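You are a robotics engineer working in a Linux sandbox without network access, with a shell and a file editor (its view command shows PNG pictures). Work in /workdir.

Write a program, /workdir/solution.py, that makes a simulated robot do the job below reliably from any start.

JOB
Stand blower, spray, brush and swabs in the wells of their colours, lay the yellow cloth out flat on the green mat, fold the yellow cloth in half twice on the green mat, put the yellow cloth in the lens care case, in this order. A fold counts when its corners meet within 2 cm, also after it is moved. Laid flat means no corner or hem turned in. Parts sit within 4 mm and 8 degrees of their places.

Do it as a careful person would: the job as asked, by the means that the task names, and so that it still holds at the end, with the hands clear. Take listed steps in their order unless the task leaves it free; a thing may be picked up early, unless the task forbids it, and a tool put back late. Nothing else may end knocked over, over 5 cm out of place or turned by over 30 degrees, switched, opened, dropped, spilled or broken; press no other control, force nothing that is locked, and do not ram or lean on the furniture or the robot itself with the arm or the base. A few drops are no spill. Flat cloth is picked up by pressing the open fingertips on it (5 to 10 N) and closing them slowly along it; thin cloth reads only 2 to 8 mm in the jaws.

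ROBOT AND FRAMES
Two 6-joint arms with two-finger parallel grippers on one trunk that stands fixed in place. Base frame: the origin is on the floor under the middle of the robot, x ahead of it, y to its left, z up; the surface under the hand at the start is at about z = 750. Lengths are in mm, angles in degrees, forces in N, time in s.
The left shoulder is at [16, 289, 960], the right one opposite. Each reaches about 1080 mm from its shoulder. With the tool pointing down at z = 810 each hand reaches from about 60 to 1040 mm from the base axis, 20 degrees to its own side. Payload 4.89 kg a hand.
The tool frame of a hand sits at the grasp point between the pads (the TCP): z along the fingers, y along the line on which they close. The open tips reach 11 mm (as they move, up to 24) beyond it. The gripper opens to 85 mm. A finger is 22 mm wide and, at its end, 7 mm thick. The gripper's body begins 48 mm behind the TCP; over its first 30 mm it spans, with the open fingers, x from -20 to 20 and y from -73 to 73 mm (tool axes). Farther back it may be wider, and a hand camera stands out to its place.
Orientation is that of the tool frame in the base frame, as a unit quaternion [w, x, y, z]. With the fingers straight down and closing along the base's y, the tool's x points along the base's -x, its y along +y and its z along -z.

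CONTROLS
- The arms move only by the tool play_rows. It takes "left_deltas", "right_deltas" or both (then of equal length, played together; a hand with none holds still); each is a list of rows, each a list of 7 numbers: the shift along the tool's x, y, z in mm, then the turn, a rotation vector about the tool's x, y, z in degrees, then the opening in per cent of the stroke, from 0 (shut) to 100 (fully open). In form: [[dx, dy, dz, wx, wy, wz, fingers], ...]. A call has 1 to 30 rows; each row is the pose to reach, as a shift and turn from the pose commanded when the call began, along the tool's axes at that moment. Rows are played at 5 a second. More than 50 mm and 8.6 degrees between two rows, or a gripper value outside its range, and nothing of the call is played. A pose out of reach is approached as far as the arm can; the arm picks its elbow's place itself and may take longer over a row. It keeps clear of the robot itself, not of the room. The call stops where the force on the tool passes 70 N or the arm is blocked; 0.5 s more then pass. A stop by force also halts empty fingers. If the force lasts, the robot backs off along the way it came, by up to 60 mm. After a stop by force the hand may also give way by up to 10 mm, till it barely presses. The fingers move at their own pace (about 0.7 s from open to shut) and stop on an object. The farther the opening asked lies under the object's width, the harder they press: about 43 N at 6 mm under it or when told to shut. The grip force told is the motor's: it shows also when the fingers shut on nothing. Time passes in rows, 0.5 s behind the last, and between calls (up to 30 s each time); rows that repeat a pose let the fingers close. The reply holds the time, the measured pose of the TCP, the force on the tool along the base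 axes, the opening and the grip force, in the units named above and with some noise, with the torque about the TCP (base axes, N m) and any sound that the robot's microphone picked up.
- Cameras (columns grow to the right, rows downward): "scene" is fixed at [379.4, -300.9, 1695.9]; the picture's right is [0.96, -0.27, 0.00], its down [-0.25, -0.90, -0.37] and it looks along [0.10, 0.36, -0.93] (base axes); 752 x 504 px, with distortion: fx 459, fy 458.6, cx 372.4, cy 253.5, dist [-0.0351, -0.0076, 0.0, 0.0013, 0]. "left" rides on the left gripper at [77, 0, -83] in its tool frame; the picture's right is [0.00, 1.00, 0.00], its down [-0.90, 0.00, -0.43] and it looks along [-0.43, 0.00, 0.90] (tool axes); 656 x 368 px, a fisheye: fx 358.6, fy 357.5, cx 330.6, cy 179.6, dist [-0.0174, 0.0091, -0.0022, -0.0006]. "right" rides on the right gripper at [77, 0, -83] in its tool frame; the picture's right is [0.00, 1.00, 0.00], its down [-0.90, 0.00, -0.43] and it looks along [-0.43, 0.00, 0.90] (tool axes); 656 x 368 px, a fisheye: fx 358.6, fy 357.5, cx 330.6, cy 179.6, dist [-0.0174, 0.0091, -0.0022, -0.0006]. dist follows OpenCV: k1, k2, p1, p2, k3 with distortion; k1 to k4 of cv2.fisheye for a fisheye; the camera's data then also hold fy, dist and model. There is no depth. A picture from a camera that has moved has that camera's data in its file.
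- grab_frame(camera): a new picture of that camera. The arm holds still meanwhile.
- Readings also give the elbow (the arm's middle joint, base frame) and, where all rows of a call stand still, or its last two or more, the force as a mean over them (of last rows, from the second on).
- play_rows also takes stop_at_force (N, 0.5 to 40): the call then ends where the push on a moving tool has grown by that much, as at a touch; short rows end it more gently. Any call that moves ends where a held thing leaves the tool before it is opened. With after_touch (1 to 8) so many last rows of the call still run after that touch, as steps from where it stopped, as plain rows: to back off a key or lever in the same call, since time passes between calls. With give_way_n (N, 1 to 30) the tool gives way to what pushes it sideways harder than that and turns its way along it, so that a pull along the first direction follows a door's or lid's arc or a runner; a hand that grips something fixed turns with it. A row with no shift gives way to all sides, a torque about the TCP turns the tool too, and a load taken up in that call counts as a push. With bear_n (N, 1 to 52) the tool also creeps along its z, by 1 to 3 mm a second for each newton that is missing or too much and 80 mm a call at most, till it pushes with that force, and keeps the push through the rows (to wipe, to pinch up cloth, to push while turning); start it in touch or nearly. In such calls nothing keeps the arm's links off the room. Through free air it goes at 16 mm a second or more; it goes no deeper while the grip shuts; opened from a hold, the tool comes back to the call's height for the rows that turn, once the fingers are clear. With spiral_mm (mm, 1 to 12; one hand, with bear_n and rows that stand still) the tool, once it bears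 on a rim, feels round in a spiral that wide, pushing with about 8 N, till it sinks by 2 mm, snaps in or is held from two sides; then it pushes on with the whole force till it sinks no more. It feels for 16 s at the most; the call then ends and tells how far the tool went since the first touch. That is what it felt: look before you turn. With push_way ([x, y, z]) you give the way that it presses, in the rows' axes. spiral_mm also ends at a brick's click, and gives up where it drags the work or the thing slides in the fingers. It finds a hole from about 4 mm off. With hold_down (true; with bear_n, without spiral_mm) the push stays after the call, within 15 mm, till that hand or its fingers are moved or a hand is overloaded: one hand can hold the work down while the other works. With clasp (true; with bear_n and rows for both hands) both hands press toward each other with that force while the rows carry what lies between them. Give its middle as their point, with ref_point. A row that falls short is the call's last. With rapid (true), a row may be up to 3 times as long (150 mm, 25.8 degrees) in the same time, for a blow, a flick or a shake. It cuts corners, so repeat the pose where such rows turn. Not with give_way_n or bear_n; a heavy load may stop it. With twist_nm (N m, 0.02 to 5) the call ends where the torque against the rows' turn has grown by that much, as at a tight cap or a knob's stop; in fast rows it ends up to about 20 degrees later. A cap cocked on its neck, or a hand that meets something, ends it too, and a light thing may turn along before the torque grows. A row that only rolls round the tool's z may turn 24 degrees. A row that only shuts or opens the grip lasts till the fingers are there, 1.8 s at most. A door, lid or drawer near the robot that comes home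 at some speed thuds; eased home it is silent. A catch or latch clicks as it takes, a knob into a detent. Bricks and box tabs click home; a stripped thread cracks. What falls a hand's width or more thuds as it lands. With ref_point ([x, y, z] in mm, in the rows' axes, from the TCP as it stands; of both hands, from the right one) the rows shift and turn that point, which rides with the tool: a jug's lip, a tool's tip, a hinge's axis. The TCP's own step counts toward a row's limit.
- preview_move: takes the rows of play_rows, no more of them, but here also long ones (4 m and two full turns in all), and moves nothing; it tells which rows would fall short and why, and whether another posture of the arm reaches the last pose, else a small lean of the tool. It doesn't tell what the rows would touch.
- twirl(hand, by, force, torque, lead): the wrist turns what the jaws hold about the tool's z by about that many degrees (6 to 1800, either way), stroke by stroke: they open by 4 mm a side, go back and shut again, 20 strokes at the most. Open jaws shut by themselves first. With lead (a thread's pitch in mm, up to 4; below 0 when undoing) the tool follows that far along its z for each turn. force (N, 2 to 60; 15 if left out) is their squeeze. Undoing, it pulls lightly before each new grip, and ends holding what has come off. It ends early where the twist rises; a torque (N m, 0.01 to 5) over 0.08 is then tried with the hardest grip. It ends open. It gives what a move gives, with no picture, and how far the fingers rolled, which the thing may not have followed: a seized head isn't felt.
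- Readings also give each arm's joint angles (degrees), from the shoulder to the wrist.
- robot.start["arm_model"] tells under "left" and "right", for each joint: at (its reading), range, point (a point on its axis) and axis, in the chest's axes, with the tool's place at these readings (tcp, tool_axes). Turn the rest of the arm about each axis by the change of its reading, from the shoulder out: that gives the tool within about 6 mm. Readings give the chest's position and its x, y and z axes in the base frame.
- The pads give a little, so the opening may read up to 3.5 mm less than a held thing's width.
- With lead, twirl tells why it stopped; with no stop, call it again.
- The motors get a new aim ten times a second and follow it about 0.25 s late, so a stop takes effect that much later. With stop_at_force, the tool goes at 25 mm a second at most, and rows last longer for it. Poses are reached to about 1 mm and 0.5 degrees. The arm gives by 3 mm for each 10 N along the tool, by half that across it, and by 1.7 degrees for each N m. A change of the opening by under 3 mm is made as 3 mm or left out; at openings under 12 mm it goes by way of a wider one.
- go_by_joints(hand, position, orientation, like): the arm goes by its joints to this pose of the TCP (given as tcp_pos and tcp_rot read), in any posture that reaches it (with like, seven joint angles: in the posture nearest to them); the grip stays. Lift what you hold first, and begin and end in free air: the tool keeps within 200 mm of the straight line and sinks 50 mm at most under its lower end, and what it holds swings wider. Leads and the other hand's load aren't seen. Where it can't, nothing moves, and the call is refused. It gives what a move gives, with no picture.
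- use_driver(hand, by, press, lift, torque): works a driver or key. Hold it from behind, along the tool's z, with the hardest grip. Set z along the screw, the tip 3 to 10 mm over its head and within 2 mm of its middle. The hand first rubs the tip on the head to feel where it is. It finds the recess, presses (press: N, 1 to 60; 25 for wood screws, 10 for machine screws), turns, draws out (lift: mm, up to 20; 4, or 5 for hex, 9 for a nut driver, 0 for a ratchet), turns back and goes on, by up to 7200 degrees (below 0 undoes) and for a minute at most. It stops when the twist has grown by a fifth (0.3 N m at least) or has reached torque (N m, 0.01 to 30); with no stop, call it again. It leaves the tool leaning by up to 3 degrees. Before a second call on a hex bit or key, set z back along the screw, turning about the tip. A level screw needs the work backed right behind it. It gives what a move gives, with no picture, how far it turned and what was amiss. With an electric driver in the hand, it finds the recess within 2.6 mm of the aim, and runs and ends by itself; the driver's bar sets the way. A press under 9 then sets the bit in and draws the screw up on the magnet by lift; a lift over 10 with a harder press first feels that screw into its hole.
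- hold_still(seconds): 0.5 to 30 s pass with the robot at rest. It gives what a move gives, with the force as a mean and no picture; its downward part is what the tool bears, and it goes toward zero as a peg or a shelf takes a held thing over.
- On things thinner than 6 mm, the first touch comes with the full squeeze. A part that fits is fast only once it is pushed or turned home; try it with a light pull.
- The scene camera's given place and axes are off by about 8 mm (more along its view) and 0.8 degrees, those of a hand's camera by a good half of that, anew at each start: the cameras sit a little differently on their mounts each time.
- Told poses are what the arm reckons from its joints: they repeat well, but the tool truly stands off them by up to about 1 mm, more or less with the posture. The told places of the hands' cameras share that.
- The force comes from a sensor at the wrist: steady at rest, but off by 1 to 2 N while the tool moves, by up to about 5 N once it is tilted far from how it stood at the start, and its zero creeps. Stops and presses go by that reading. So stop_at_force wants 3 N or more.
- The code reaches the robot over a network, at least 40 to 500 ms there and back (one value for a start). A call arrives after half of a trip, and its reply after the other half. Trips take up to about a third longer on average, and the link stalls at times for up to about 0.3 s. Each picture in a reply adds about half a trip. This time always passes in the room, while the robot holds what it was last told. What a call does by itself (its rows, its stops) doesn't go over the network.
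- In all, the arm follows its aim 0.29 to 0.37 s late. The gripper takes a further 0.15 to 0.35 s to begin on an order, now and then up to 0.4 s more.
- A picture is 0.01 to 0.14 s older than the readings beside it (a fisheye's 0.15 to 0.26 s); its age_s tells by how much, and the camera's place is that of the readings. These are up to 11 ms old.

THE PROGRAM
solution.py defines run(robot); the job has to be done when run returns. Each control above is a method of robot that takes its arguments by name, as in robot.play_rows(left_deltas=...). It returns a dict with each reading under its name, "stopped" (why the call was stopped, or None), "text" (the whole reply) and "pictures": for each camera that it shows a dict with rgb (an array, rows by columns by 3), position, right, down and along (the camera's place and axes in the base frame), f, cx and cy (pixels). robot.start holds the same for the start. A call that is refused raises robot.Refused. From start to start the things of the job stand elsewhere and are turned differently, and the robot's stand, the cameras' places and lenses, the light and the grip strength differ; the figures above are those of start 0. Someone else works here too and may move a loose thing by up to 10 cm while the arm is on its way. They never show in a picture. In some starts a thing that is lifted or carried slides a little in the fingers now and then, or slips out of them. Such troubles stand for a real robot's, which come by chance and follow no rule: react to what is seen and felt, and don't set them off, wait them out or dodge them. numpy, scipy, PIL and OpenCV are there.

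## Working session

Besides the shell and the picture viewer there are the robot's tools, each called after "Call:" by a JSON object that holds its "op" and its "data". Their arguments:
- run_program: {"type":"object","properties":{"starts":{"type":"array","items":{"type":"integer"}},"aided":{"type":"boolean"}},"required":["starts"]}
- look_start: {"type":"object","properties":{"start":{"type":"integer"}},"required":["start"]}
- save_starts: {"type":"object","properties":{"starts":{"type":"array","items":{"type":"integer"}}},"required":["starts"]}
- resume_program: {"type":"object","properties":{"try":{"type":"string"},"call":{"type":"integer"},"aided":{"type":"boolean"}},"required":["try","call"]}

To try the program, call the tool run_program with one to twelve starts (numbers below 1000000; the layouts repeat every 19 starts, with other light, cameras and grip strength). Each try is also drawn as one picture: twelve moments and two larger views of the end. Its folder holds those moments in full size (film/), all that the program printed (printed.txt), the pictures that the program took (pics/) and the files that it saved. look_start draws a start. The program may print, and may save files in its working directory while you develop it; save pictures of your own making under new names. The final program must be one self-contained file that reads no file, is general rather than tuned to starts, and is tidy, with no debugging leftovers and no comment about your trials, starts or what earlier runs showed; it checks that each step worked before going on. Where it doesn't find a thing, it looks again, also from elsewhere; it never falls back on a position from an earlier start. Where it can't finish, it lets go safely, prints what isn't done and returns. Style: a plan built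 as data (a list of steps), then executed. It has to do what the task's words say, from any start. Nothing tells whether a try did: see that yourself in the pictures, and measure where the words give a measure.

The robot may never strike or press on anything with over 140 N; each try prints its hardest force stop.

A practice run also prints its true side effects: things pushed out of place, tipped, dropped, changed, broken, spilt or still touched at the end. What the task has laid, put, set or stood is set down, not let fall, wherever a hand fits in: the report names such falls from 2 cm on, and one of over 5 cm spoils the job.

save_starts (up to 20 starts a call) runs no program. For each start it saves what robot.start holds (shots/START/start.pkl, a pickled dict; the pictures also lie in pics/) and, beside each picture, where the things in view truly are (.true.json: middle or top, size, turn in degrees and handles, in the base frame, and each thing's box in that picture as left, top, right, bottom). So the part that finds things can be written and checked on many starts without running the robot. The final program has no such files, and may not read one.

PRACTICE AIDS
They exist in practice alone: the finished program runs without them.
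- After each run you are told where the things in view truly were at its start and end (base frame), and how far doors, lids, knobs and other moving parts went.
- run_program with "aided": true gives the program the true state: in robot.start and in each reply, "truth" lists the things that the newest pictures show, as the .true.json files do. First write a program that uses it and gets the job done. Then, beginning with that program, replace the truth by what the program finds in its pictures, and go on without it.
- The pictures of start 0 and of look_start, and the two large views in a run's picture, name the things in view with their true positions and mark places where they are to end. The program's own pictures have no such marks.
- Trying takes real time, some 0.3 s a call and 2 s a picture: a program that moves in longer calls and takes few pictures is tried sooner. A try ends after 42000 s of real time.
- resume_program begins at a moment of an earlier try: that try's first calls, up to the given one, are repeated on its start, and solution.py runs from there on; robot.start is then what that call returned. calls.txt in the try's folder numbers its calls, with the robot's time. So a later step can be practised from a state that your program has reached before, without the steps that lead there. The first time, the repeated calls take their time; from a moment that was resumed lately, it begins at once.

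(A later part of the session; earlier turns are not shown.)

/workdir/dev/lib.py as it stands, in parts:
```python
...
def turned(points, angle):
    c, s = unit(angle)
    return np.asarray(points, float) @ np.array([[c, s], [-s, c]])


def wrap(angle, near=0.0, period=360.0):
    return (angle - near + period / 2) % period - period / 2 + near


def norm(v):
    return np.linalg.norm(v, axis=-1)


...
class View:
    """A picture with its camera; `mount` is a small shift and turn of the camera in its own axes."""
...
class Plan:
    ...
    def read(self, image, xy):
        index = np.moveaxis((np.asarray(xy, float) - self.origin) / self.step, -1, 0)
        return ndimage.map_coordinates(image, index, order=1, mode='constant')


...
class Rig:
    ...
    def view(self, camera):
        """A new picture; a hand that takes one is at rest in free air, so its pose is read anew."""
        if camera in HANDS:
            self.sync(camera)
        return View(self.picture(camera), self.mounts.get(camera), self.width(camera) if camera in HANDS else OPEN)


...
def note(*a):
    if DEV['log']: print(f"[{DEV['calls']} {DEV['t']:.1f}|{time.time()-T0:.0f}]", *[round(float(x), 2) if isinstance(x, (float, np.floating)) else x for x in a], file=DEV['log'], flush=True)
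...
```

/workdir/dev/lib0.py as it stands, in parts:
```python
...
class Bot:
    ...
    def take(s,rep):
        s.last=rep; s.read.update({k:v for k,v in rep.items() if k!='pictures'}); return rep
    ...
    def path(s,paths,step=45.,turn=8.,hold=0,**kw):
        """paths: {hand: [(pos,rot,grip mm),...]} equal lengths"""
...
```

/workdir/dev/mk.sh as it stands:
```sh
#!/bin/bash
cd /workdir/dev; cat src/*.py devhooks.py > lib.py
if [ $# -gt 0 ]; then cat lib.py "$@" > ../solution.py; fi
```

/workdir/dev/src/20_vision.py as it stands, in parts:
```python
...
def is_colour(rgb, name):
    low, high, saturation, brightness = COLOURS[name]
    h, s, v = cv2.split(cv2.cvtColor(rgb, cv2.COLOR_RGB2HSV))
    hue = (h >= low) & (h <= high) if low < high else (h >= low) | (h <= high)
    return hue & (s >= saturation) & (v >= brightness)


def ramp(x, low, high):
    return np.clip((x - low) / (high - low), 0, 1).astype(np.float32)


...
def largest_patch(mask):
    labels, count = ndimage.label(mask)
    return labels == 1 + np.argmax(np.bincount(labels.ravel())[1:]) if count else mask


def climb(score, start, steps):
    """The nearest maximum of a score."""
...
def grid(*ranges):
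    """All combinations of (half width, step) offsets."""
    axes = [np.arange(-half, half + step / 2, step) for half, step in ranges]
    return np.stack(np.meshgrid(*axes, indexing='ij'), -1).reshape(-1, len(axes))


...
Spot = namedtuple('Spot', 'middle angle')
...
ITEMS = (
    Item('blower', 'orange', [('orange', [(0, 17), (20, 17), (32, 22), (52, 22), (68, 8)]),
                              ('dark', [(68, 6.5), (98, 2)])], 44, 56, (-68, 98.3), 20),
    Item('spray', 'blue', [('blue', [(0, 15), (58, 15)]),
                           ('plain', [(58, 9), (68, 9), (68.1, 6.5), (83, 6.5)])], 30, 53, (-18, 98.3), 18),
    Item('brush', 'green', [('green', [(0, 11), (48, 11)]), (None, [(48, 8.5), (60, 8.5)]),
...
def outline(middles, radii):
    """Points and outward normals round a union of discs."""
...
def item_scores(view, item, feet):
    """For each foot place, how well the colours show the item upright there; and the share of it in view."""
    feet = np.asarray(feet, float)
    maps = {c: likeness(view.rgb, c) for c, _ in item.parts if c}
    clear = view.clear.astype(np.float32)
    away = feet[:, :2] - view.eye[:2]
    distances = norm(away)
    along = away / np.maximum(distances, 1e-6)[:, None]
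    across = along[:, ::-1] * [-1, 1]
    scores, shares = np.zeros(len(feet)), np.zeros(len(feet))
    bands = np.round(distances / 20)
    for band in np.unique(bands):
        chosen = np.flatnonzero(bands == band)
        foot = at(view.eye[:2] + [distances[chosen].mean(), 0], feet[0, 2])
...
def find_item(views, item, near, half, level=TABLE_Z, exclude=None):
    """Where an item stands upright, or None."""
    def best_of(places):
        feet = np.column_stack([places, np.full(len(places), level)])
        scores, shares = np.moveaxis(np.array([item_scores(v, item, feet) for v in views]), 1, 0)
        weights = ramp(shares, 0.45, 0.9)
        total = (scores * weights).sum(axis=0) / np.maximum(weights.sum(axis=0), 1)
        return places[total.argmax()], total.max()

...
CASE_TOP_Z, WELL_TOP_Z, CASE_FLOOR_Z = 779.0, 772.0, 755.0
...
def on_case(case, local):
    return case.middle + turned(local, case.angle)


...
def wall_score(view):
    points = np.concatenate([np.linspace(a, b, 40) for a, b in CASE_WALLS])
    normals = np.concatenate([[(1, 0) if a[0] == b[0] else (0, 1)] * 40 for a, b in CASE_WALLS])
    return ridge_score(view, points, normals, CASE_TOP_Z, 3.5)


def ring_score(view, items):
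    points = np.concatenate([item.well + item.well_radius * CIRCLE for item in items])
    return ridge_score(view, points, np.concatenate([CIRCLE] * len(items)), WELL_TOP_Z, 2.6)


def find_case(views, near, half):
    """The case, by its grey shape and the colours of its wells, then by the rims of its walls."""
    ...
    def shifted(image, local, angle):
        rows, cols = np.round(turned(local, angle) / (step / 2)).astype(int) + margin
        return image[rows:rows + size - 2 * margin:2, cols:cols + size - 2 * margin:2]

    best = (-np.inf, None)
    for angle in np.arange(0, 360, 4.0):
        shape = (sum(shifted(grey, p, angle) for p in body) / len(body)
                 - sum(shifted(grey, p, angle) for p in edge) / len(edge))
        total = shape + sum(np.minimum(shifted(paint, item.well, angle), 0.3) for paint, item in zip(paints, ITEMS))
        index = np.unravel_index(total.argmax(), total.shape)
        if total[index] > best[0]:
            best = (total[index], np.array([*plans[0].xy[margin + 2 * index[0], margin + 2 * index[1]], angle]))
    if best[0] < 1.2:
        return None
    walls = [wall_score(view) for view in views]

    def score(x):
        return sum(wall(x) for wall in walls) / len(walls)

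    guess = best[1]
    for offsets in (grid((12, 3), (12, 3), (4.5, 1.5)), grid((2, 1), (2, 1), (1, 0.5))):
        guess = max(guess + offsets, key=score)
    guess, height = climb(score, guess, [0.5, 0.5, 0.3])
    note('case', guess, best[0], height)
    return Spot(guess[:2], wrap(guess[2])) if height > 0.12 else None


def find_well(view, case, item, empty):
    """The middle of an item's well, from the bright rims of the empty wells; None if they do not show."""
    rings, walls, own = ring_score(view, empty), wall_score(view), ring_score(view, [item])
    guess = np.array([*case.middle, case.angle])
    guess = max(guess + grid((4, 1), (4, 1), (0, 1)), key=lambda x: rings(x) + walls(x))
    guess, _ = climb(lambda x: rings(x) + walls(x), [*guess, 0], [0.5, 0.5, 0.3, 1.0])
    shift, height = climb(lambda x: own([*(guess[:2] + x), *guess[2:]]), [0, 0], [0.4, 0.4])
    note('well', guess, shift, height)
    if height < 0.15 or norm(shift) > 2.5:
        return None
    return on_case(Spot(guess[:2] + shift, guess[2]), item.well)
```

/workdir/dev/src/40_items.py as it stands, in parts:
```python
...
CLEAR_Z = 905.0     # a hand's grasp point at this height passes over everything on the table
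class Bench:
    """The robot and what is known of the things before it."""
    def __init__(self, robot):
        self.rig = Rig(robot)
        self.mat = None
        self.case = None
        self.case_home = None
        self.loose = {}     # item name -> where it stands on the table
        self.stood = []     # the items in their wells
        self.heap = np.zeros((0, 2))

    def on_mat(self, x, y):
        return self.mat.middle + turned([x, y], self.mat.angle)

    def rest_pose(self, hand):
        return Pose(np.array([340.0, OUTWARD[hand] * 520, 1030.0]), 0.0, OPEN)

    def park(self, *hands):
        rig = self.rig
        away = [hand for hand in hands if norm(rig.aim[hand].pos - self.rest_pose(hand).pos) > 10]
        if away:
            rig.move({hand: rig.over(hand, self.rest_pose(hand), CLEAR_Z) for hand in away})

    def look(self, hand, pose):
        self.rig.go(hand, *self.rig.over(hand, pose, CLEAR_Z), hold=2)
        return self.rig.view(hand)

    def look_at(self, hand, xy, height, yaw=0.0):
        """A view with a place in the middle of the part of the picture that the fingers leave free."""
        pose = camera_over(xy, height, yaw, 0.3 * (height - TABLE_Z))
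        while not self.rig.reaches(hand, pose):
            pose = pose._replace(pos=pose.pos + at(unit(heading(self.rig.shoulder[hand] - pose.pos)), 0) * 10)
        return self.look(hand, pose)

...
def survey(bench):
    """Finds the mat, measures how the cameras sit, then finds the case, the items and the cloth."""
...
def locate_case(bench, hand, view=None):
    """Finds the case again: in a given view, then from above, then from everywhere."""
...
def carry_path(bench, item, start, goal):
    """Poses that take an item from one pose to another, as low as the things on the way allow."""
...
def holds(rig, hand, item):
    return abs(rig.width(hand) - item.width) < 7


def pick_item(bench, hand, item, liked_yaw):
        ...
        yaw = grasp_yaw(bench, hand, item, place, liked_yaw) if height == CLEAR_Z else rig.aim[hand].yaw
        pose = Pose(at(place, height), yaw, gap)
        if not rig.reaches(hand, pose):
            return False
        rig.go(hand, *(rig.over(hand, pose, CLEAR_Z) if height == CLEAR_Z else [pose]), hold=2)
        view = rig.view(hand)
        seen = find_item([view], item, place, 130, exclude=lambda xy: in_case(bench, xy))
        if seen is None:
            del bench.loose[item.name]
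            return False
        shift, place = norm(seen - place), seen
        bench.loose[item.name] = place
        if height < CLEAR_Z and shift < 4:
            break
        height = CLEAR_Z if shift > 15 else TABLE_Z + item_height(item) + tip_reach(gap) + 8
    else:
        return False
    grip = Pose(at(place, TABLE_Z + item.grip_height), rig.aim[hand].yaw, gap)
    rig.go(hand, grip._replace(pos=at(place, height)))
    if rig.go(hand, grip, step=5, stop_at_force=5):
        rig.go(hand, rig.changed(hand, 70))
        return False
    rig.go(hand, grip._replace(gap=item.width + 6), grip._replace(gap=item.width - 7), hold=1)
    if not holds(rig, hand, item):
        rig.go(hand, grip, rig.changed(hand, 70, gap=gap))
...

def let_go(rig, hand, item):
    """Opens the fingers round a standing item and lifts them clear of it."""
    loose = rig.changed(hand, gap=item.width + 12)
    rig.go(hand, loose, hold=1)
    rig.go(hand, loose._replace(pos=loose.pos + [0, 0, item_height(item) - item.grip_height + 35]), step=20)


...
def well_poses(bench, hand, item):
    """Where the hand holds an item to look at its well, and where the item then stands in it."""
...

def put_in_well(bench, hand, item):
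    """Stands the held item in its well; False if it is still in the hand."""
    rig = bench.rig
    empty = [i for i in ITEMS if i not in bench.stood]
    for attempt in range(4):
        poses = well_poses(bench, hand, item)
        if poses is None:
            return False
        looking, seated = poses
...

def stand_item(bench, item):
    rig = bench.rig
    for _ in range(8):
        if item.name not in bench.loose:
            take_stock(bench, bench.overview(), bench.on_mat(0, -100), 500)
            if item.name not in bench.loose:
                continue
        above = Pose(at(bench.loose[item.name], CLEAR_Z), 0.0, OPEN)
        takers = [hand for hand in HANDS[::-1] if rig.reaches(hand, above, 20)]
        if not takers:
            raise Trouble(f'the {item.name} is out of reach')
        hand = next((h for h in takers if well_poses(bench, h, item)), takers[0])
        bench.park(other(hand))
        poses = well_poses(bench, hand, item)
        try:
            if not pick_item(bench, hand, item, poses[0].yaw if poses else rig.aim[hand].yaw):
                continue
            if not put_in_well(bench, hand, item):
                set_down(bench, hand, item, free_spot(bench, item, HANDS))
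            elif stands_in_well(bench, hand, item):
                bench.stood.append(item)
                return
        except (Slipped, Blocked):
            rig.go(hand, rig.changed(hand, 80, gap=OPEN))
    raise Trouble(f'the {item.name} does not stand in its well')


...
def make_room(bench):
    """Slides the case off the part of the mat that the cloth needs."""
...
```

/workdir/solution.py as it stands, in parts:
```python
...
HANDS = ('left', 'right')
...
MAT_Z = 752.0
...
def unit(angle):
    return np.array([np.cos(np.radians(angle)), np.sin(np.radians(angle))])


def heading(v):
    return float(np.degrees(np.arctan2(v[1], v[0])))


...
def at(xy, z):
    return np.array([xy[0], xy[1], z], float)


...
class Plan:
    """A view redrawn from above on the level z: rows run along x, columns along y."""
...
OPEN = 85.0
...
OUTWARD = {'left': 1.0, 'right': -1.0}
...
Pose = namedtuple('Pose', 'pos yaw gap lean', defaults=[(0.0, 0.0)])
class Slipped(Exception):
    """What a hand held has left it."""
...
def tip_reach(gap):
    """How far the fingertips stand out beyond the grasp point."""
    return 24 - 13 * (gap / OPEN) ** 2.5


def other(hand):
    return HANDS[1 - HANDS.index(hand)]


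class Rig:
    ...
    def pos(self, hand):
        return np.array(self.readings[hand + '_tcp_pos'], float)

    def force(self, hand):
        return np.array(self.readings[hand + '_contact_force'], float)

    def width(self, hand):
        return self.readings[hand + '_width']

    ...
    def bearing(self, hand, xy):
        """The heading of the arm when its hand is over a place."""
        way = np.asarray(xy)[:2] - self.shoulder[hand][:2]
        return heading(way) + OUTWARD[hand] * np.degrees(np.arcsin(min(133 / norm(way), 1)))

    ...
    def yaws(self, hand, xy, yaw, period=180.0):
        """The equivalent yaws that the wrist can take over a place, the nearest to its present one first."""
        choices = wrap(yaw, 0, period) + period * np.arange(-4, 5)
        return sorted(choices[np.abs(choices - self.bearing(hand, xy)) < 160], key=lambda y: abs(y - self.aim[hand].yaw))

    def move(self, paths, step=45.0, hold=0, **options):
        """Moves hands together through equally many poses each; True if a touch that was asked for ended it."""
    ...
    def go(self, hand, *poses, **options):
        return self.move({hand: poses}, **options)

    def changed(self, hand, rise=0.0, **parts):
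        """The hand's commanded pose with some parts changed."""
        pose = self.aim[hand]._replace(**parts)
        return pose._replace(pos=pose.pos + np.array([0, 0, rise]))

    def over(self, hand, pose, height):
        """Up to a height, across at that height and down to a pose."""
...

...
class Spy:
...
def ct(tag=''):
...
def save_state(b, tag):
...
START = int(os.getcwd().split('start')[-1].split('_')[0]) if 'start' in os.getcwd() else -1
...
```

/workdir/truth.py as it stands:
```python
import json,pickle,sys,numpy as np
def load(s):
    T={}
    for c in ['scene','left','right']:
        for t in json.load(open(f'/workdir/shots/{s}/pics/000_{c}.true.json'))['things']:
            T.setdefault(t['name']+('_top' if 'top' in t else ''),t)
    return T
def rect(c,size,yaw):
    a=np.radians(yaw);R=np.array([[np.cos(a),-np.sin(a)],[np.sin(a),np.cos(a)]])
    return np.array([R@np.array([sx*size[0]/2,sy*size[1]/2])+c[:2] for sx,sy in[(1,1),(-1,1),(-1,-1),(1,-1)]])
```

```bash
cd /workdir/dev; python3 - <<'E'
import re
p='src/20_vision.py'; s=open(p).read()
old=s[s.index("    if best[0] < 1.2:"):s.index("def find_well(")]
new='''    if best[0] < 1.2:
        return None
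    rims = [score for view in views for score in (wall_score(view), ring_score(view, ITEMS))]

    def score(x):
        return sum(rim(x) for rim in rims) / len(views)

    guess = best[1]
    for offsets in (grid((24, 3), (9, 3), (3, 1.5)), grid((3, 1), (3, 1), (1.5, 0.5))):
        guess = max(guess + np.column_stack([turned(offsets[:, :2], guess[2]), offsets[:, 2]]), key=score)
    guess, height = climb(score, guess, [0.5, 0.5, 0.3])
    note('case', guess, best[0], height)
    return Spot(guess[:2], wrap(guess[2])) if height > 0.15 else None


'''
s=s.replace(old,new)
old=s[s.index("def find_well("):]
new='''def find_well(view, case, item, empty):
    """From close by: the case as its bright rims show it, set by the item's own well; None if they are elsewhere."""
    rings, walls, own = ring_score(view, empty), wall_score(view), ring_score(view, [item])
    guess = np.array([*case.middle, case.angle])
    guess = max(guess + grid((6, 1), (6, 1), (0, 1)), key=lambda x: rings(x) + walls(x))
    guess, _ = climb(lambda x: rings(x) + walls(x), [*guess, 0], [0.5, 0.5, 0.3, 1.0])
    shift, height = climb(lambda x: own([*(guess[:2] + x), *guess[2:]]), [0, 0], [0.4, 0.4])
    note('well', guess, shift, height)
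    return Spot(guess[:2] + shift, wrap(guess[2])) if height > 0.25 and norm(shift) < 2.5 else None
'''
s=s.replace(old,new)
s=s.replace("""    clear = view.clear.astype(np.float32)
    away""","""    clear = (view.clear * ~is_colour(view.rgb, 'yellow')).astype(np.float32)
    away""")
s=s.replace("weights = ramp(shares, 0.45, 0.9)","weights = ramp(shares, 0.3, 0.7)")
open(p,'w').write(s)
E
./mk.sh; cat > a7.py <<'E'
import sys,glob; sys.path.insert(0,'/workdir')
from lib import *
from truth import load
for s in map(int,sys.argv[1:]):
    t=load(s%19); c=t['lens care case']; cm=np.array(c['centre'][:2])
    out=[]
    for f in sorted(glob.glob(f'/workdir/runs/006_start{s}/v*.pkl'))[:40]:
        d=pickle.load(open(f,'rb')); cam=f.split('_')[-1][:-4]
        v=View(d['pic'],d['mount'],d['gap'])
        if cam!='scene' and (norm(v.eye[:2]-cm)>250 or d['gap']<80): continue
        r=find_case([v],cm+[20,-20],130)
        out.append((f[-14:-4][-9:],int(v.eye[2]),None if r is None else ((r.middle-cm).round(1).tolist(),round(wrap(r.angle-c['yaw']),1))))
    print(s,out)
E
(python3 a7.py 3 11 & python3 a7.py 12 14; wait) 2>&1 | cut -c1-900
```

```text
12 [('v066_left', 986, ([0.5, 0.5], 0.1)), ('v112_left', 986, ([0.5, 0.9], 0.2)), ('v128_left', 987, ([-0.4, 0.5], -0.1)), ('v158_left', 986, ([-0.6, 1.1], -0.2)), ('v160_left', 1139, ([0.1, 0.4], 0.1)), ('162_scene', 2222, ([0.8, 1.3], 0.2)), ('v164_left', 1138, ([0.1, 0.4], 0.1))]
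14 [('027_right', 999, ([-0.8, 1.2], 0.7)), ('042_right', 998, ([-0.9, 1.3], 0.7)), ('057_right', 999, ([-1.4, 0.7], 0.5)), ('162_right', 999, ([-1.9, 0.8], 1.0)), ('v165_left', 1150, ([-0.8, 0.7], 1.0)), ('v167_left', 1121, ([-1.1, 0.3], 0.9)), ('168_scene', 1797, ([-0.5, 1.1], 1.0)), ('v170_left', 1102, ([-0.8, 0.8], 0.9)), ('v180_left', 1101, ([37.9, 112.4], -177.9)), ('v182_left', 1102, ([49.4, 99.3], -178.6)), ('v192_left', 1102, ([0.4, 1.7], 1.2))]
3 [('v027_left', 1002, ([-1.1, 0.7], 0.5)), ('v070_left', 1001, ([-1.1, 0.5], 0.5)), ('072_scene', 1789, ([-1.8, 0.5], 0.4)), ('v074_left', 1153, ([-1.7, 0.1], 0.5)), ('078_scene', 1789, ([-1.8, 0.5], 0.4)), ('v080_left', 1154, ([-1.8, 0.2], 0.5)), ('084_scene', 1789, ([-1.8, 0.5], 0.4)), ('v086_left', 1153, ([-1.8, 0.3], 0.5)), ('090_scene', 1789, ([-1.8, 0.5], 0.4)), ('v092_left', 1153, ([-1.2, 0.1], 0.5)), ('096_scene', 1789, ([-1.8, 0.5], 0.4)), ('v098_left', 1153, ([-1.7, 0.2], 0.5)), ('102_scene', 1789, ([-1.8, 0.5], 0.4)), ('v104_left', 1154, ([-1.8, 0.3], 0.5))]
11 [('v058_left', 1003, ([1.1, 0.0], 0.1)), ('v090_left', 1004, ([1.0, 0.3], -0.2)), ('106_right', 997, ([0.6, 0.9], -0.4)), ('121_right', 996, ([0.6, 0.7], -0.5)), ('123_scene', 1810, ([1.5, 0.2], -0.2)), ('v125_left', 1155, ([1.5, -0.4], -0.2)), ('129_scene', 1810, ([1.6, 0.2], -0.2)), ('v131_left', 1156, ([1.3, -0.5], -0.2)), ('135_scene', 1810, ([1.6, 0.2], -0.2)), ('v137_left', 1156, ([1.5, -0.4], -0.2)), ('141_scene', 1810, ([1.5, 0.2], -0.2)), ('v143_left', 1155, ([1.2, -0.8], -0.2)), ('147_scene', 1810, ([1.5, 0.2], -0.2)), ('v149_left', 1156, ([1.2, -0.4], -0.1))]
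```

```bash
cd /workdir/dev; python3 - <<'E'
p='src/20_vision.py'; s=open(p).read()
s=s.replace("""        total = shape + sum(np.minimum(shifted(paint, item.well, angle), 0.3) for paint, item in zip(paints, ITEMS))
""","""        colour = sum(np.minimum(shifted(paint, item.well, angle), 0.3) for paint, item in zip(paints, ITEMS))
        total = (shape + colour) * (colour > 0.35)
""")
s+='''

# ---------------------------------------------------------------- the cloth

CLOTH_SIDE = 246.0
SPACING = 2.0       # between the points of an outline

# inward: heading of the bisector into the cloth; bend: how far the two sides are from straight.
Corner = namedtuple('Corner', 'tip inward angle bend index')


def find_cloth(view, near, half=280):
    """The cloth's outline from above, anticlockwise; None unless all of it is in view."""
    plan = Plan(view, near, half, MAT_Z + 2)
    yellow = ndimage.binary_opening(is_colour(cv2.GaussianBlur(plan.rgb, (0, 0), 0.8), 'yellow'), np.ones((3, 3)))
    patch = ndimage.binary_fill_holes(largest_patch(yellow & plan.seen))
    if patch.sum() < 4000 or (patch & ~ndimage.binary_erosion(plan.seen, iterations=3)).any():
        return None
    contours, _ = cv2.findContours(patch.astype(np.uint8), cv2.RETR_EXTERNAL, cv2.CHAIN_APPROX_NONE)
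    points = ndimage.gaussian_filter1d(plan.place(contours[0][:, 0]), 1.5, axis=0, mode='wrap')
    points = points if area_of(points) > 0 else points[::-1]
    points = np.vstack([points, points[:1]])
    along = np.concatenate([[0], np.cumsum(norm(np.diff(points, axis=0)))])
    return np.column_stack([np.interp(np.arange(0, along[-1], SPACING), along, c) for c in points.T])


def cross(a, b):
    return a[..., 0] * b[..., 1] - a[..., 1] * b[..., 0]


def area_of(outline):
    return cross(outline, np.roll(outline, -1, axis=0)).sum() / 2


def line_through(points):
    """A point, the direction and the scatter of the best line through points."""
    middle = points.mean(axis=0)
    _, spread, axes = np.linalg.svd(points - middle, full_matrices=False)
    return middle, axes[0] * np.sign(axes[0] @ (points[-1] - points[0])), spread[1] / np.sqrt(len(points))


def meeting(a, b):
    return a[0] + a[1] * cross(b[0] - a[0], b[1]) / cross(a[1], b[1])


def corners_of(outline):
    """The pointed places of an outline."""
    before, after = outline - np.roll(outline, 9, axis=0), np.roll(outline, -9, axis=0) - outline
    turns = np.degrees(np.arctan2(cross(before, after), (before * after).sum(axis=1)))
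    corners = []
    for index in np.flatnonzero((turns > 35) & (turns == ndimage.maximum_filter1d(turns, 15, mode='wrap'))):
        one, two = (line_through(outline.take(index + way * np.arange(2, 17), axis=0, mode='wrap')) for way in (1, -1))
        angle = wrap(heading(two[1]) - heading(one[1]), 180)
        if 20 < angle < 150:
            tip = meeting(one, two)
            tip = tip if norm(tip - outline[index]) < 5 else outline[index]
            corners.append(Corner(tip, heading(one[1]) + angle / 2, angle, max(one[2], two[2]), index))
    return corners
'''
open(p,'w').write(s)

p='src/40_items.py'; s=open(p).read()
old=s[s.index("def put_in_well("):s.index("def stand_item(")]
new='''def lower_into(rig, hand, item, mouth):
    """Lowers the held item into the well under a pose, feeling round the rim if it catches; True once it is in."""
    def depth():
        return WELL_TOP_Z + item.grip_height - rig.pos(hand)[2]

    rig.go(hand, mouth._replace(pos=at(mouth.pos, rig.aim[hand].pos[2])), mouth, step=15, hold=1)
    rig.go(hand, mouth._replace(pos=mouth.pos - [0, 0, 38]), step=3, stop_at_force=5)
    caught = depth()
    note('depth', caught)
    if caught > 12:
        return True
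    rig.go(hand, rig.aim[hand], hold=2, bear_n=9, spiral_mm=5)
    note('spiral', depth(), rig.pos(hand) - mouth.pos, rig.readings['text'][:400].replace('\\n', ' | '))
    return depth() > min(caught + 9, 13)


def put_in_well(bench, hand, item):
    """Stands the held item in its well; False if it is still in the hand."""
    rig = bench.rig
    empty = [i for i in ITEMS if i not in bench.stood]
    for _ in range(3):
        poses = well_poses(bench, hand, item)
        if poses is None:
            return False
        looking, seated = poses
        rig.go(hand, *carry_path(bench, item, rig.aim[hand], looking), step=35, hold=2)
        if not holds(rig, hand, item):
            raise Slipped(item.name)
        case = find_well(rig.view(hand), bench.case, item, empty)
        if case is None:
            rig.go(hand, rig.changed(hand, 170), hold=2)
            locate_case(bench, hand, rig.view(hand))
            continue
        bench.case = case
        if lower_into(rig, hand, item, seated._replace(pos=at(on_case(case, item.well), WELL_TOP_Z + 9 + item.grip_height))):
            let_go(rig, hand, item)
            return True
        rig.go(hand, rig.changed(hand, 30), step=15)
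    return False


def stands_in_well(bench, hand, item):
    rig = bench.rig
    rig.go(hand, rig.changed(hand, pos=at(rig.aim[hand].pos, CLEAR_Z + 10), gap=OPEN), hold=2)
    view = rig.view(hand)
    for _ in range(2):
        well = on_case(bench.case, item.well)
        place = find_item([view], item, well, 12, CASE_FLOOR_Z)
        note('stands', None if place is None else place - well)
        if place is not None and norm(place - well) < 5:
            return True
        view = bench.look_at(hand, bench.case.middle, 1080)
        locate_case(bench, hand, view)
    return False


'''
s=s.replace(old,new)
s=s.replace("""    def look(self, hand, pose):
        self.rig.go(hand, *self.rig.over(hand, pose, CLEAR_Z), hold=2)
""","""    def look(self, hand, pose):
        pose = pose._replace(gap=self.rig.aim[hand].gap if hand == self.busy else OPEN)
        self.rig.go(hand, *self.rig.over(hand, pose, CLEAR_Z), hold=2)
""")
s=s.replace("""        self.heap = np.zeros((0, 2))
""","""        self.heap = np.zeros((0, 2))
        self.busy = None    # the hand that carries an item
""")
s=s.replace("""        return Pose(np.array([340.0, OUTWARD[hand] * 520, 1030.0]), 0.0, OPEN)""","""        return Pose(np.array([340.0, OUTWARD[hand] * 520, 1030.0]), 0.0, self.idle_gap(hand))""")
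s=s.replace("""    def rest_pose(self, hand):""","""    def idle_gap(self, hand):
        return self.rig.aim[hand].gap if hand == self.busy else OPEN

    def rest_pose(self, hand):""")
s=s.replace("pose._replace(gap=self.rig.aim[hand].gap if hand == self.busy else OPEN)","pose._replace(gap=self.idle_gap(hand))")
s=s.replace("""    del bench.loose[item.name]
    return True


def let_go(rig, hand, item):
    \"\"\"Opens the fingers round a standing item and lifts them clear of it.\"\"\"
""","""    del bench.loose[item.name]
    bench.busy = hand
    return True


def let_go(bench, hand, item):
    \"\"\"Opens the fingers round a standing item and lifts them clear of it.\"\"\"
    rig, bench.busy = bench.rig, None
""")
s=s.replace("let_go(rig, hand, item)","let_go(bench, hand, item)")
s=s.replace("""        except (Slipped, Blocked):
            rig.go(hand, rig.changed(hand, 80, gap=OPEN))""","""        except (Slipped, Blocked):
            bench.busy = None
            rig.go(hand, rig.changed(hand, 80, gap=OPEN))""")
open(p,'w').write(s)
E
cat > e6.py <<'E'
VAR = (START // 19) % 4
def see(b, tag, hand='right', near=None):
    near = b.on_mat(0, -25) if near is None else near
    b.park(other(hand))
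    for h in (1150, 1260):
        v = b.look_at(hand, near, h); o = find_cloth(v, near, 300)
        if o is not None: break
    oc = ct(tag)
    if o is None: note('no outline'); return None, [], oc
    cs = corners_of(o)
    note('outline', tag, 'area', area_of(o) / CLOTH_SIDE**2, [(c.tip.astype(int).tolist(), int(c.angle), round(c.bend, 1), int(norm(oc[:, :2] - c.tip).min())) for c in cs])
    return o, cs, oc
def pinch(rig, grips, force=7):
    rig.move({h: rig.over(h, g._replace(pos=at(g.pos, MAT_Z + tip_reach(g.gap) + 45)), CLEAR_Z) for h, g in grips.items()})
    rig.move({h: [g._replace(pos=at(g.pos, MAT_Z + tip_reach(g.gap) + 7))] for h, g in grips.items()}, step=20, hold=1)
    rig.move({h: [rig.aim[h]] for h in grips}, hold=2, bear_n=force)
    rig.move({h: [rig.changed(h, gap=g.gap * k / 4) for k in (3, 2, 1, 0)] for h, g in grips.items()}, bear_n=force)
    rig.move({h: [rig.changed(h, 14)] for h in grips}, hold=1)
    note('PINCH', [rig.width(h) for h in grips])
    return all(rig.width(h) > 0.3 for h in grips)
def release(rig, hands, gap, press=False):
    rig.move({h: [rig.changed(h, pos=at(rig.aim[h].pos, MAT_Z + 27))] for h in hands}, step=15)
    if press:
        rig.move({h: [rig.aim[h]] for h in hands}, hold=1, bear_n=4)
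        rig.move({h: [rig.changed(h, gap=gap * k / 4) for k in (1, 2, 3, 4)] for h in hands}, bear_n=4)
    else:
        rig.move({h: [rig.changed(h, gap=gap)] for h in hands}, hold=2)
    rig.move({h: [rig.changed(h, 25), rig.changed(h, 70)] for h in hands}, step=25)
def near_corner(cs, p, centre):
    c = min(cs, key=lambda c: norm(c.tip - p[:2]))
    return c if norm(c.tip - p[:2]) < 35 else Corner(p[:2], heading(centre - p[:2]), 90, 0, 0)
def pair_yaw(rig, hand, xy, yaw, away, turn):
    """closing across yaw; camera on the side `away`"""
    opts = [y for y in wrap(yaw, 0, 180) + 180 * np.arange(-2, 3) if abs(y - rig.bearing(hand, xy)) < 160 and abs(y + turn - rig.bearing(hand, xy)) < 150]
    return min(opts, key=lambda y: unit(y) @ away + 0.001 * abs(y))
def spread(b, cs, oc, i, j, centre, var, tag):
    rig = b.rig
    A, B = near_corner(cs, oc[i], centre), near_corner(cs, oc[j], centre)
    if (A.tip - B.tip) @ [0.5, 1] < 0: A, B = B, A
    line = heading(A.tip - B.tip); turn = wrap(90 - line)
    grips = {}
    for h, c, sg in (('left', A, 1), ('right', B, -1)):
        gap, ins = [(30, 13), (44, 20), (36, 17), (34, 21)][var]
        side = np.sign(cross(-sg * unit(line), unit(c.inward)))
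        close = [c.inward, c.inward, c.inward + 90, c.inward + 45 * side][var]
        xy = c.tip + unit(c.inward) * ins
        grips[h] = Pose(at(xy, 0), pair_yaw(rig, h, xy, close + 90, sg * unit(line), turn), gap)
    note('grips', grips, turn)
    if not pinch(rig, grips):
        release(rig, HANDS, 40); return False
    mid = (rig.aim['left'].pos + rig.aim['right'].pos)[:2] / 2; d = norm(rig.aim['left'].pos - rig.aim['right'].pos)
    y0 = {h: rig.aim[h].yaw for h in HANDS}
    def both(m, z, d, t): return {h: Pose(at(m + OUTWARD[h] * d / 2 * unit(line + t), z), y0[h] + t, 0.0) for h in HANDS}
    def path(*ps): return {h: [p[h] for p in ps] for h in HANDS}
    C = b.on_mat(0, -25); d1 = min(d, 190)
    rig.move(path(both(mid, 830, d, 0), *[both(mid + (C - [60, 0] - mid) * k / 4, 830 + 240 * k / 4, d + (d1 - d) * k / 4, turn * k / 4) for k in (1, 2, 3, 4)]), step=35, hold=2)
    m = C - [60, 0]
    rig.move(path(both(m, 1070, 262, turn)), step=4, stop_at_force=3)
    d = norm(rig.pos('left') - rig.pos('right')); note('TAUT', d, rig.width('left'), rig.width('right'), rig.force('left'), rig.force('right'))
    d -= 3
    rig.move(path(both(m, 1070, d, turn)), hold=2)
    rig.view('left'); rig.view('right'); rig.view('scene'); ct(tag + 'hang')
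    back = b.on_mat(-148 - 25, -25); far = b.on_mat(CLOTH_SIDE / 2 - 12, -25)
    rig.move(path(both(back, 1060, d, turn), both(back, 830, d, turn), both(back + [40, 0], 800, d, turn), both(far - [30, 0], 790, d, turn), both(far, 783, d, turn)), step=25)
    rig.view('left'); rig.view('right'); ct(tag + 'laid')
    release(rig, HANDS, gap + 6)
    return True
def rect_of(o):
    (cx, cy), (w, h), a = cv2.minAreaRect(o.astype(np.float32))
    if abs(wrap(a, 0, 180)) > 45: w, h, a = h, w, a + 90
    return np.array([cx, cy]), np.array([w, h]), wrap(a, 0, 180)
def drape(b, hands, way, end, hang, gap, press=False):
    """end: where the middle of the grips ends"""
    rig = b.rig
    mid = np.mean([rig.aim[h].pos[:2] for h in hands], axis=0); p0 = {h: rig.aim[h] for h in hands}
    def P(m, z): return {h: p0[h]._replace(pos=at(p0[h].pos[:2] + m - mid, z)) for h in hands}
    def path(*ps): return {h: [p[h] for p in ps] for h in hands}
    top = MAT_Z + 10 + hang + 22
    s = end - way * (hang + 50)
    rig.move(path(P(mid, top), P(s, top)), step=25, hold=3)
    for h in hands: rig.view(h)
    ct('drape hang')
    rig.move(path(P(s + way * 10, top - 15), P(end - way * 35, 800), P(end, 785)), step=15)
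    release(rig, hands, gap, press)
def run(robot):
    b = Bench(Spy(robot)); rig = b.rig
    try:
        survey(b); save_state(b, 'survey')
        for it in ITEMS: stand_item(b, it); note('DONE', it.name)
        make_room(b); save_state(b, 'room')
        o, cs, oc = see(b, 'heap', near=b.heap.mean(0))
        centre = o.mean(0); c = near_corner(cs, oc[0], centre)
        xy = c.tip + unit(heading(centre - c.tip)) * 28
        for _ in range(3):
            if pinch(rig, {'right': Pose(at(xy, 0), rig.yaws('right', xy, 0)[0], 44.0)}): break
            release(rig, ['right'], 44); xy = xy + unit(heading(centre - c.tip)) * 12
        rig.go('right', rig.changed('right', pos=at(xy + [-5, 20], 800)), rig.changed('right', pos=at(b.on_mat(-30, 95), 795)), step=20)
        release(rig, ['right'], 50)
        o, cs, oc = see(b, 'dragged'); save_state(b, 'dragged')
        pair = (2, 3)
        for r in range(3):
            spread(b, cs, oc, *pair, o.mean(0), VAR, f'r{r}')
            o, cs, oc = see(b, f'spread{r}'); save_state(b, f'spread{r}')
            if area_of(o) / CLOTH_SIDE**2 > 0.93: break
            pair = tuple(np.argsort(oc[:, 0])[:2])
        else: return
        m, size, a = rect_of(o); note('rect', m, size, a)
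        grips = {h: Pose(at(m + OUTWARD[h] * unit(a + 90) * (size[1] / 2 - 16), 0), a - 90 * OUTWARD[h], [36, 44][VAR % 2]) for h in HANDS}
        pinch(rig, grips)
        drape(b, HANDS, unit(a), b.on_mat(55, -25), 123, 30)
        o, cs, oc = see(b, 'fold1'); save_state(b, 'fold1')
        m, size, a = rect_of(o); note('rect', m, size, a)
        pinch(rig, {'right': Pose(at(m, 0), a, [44, 56][VAR // 2])}, [7, 10][VAR % 2])
        drape(b, ['right'], unit(a + 90), m + unit(a + 90) * 60, 123, 36)
        o, cs, oc = see(b, 'fold2'); save_state(b, 'fold2')
        m, size, a = rect_of(o); note('rect', m, size, a)
    except Exception: note(traceback.format_exc()); print('exception')
E
./mk.sh e6.py; cd ..; python3 -c "
import sys; sys.path.insert(0,'dev')
import solution as S, pickle, numpy as np
from truth import load
for s in range(0,19,3):
    st=pickle.load(open(f'shots/{s}/start.pkl','rb')); t=load(s)['yellow cloth']; oc=np.array(t['own_corners'])
    for cam in ('right','scene'):
        o=S.find_cloth(S.View(st['pictures'][cam]),t['centre'][:2])
        if o is not None: print(s,cam,round(S.area_of(o)/246**2,2),t['lies_open'],[(int(c.angle),round(c.bend,1),int(S.norm(oc[:,:2]-c.tip).min())) for c in S.corners_of(o)])
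"
```

```text
0 scene 0.23 0.39 [(83, 0.2, 10), (79, 0.4, 52), (42, 1.0, 73), (37, 0.9, 14), (142, 2.7, 48), (65, 0.3, 26), (133, 2.3, 55), (149, 2.3, 28), (137, 2.1, 18)]
3 right 0.32 0.36 [(133, 2.0, 29), (84, 1.1, 30), (106, 0.9, 22), (95, 0.3, 7), (66, 1.2, 24), (119, 2.3, 54), (133, 2.7, 28)]
3 scene 0.35 0.36 [(101, 1.3, 18), (125, 1.5, 64), (97, 0.3, 14), (78, 0.3, 15), (123, 1.9, 43)]
6 scene 0.35 0.39 [(78, 0.6, 25), (99, 0.2, 24), (67, 0.4, 44), (129, 2.2, 69)]
9 scene 0.42 0.43 [(148, 2.1, 25), (86, 0.3, 13), (98, 0.3, 10), (71, 0.4, 18), (117, 1.6, 51)]
12 scene 0.28 0.34 [(126, 0.7, 69), (147, 2.6, 79), (118, 0.2, 26), (126, 0.6, 39), (65, 1.0, 9), (140, 1.5, 51)]
15 right 0.39 0.39 [(81, 0.3, 7), (129, 0.4, 86), (98, 0.9, 13), (69, 0.3, 21), (128, 2.4, 56)]
15 scene 0.37 0.39 [(81, 0.6, 15), (116, 0.4, 103), (97, 0.7, 31), (62, 0.6, 14), (111, 2.0, 41)]
18 right 0.28 0.29 [(146, 1.9, 11), (64, 2.4, 10), (112, 1.1, 105), (96, 0.4, 6), (82, 0.2, 32), (90, 1.1, 47)]
18 scene 0.23 0.29 [(141, 2.6, 41), (124, 2.0, 13), (76, 1.2, 30), (75, 1.2, 97), (57, 0.9, 21), (78, 0.3, 47), (86, 0.8, 46)]
```

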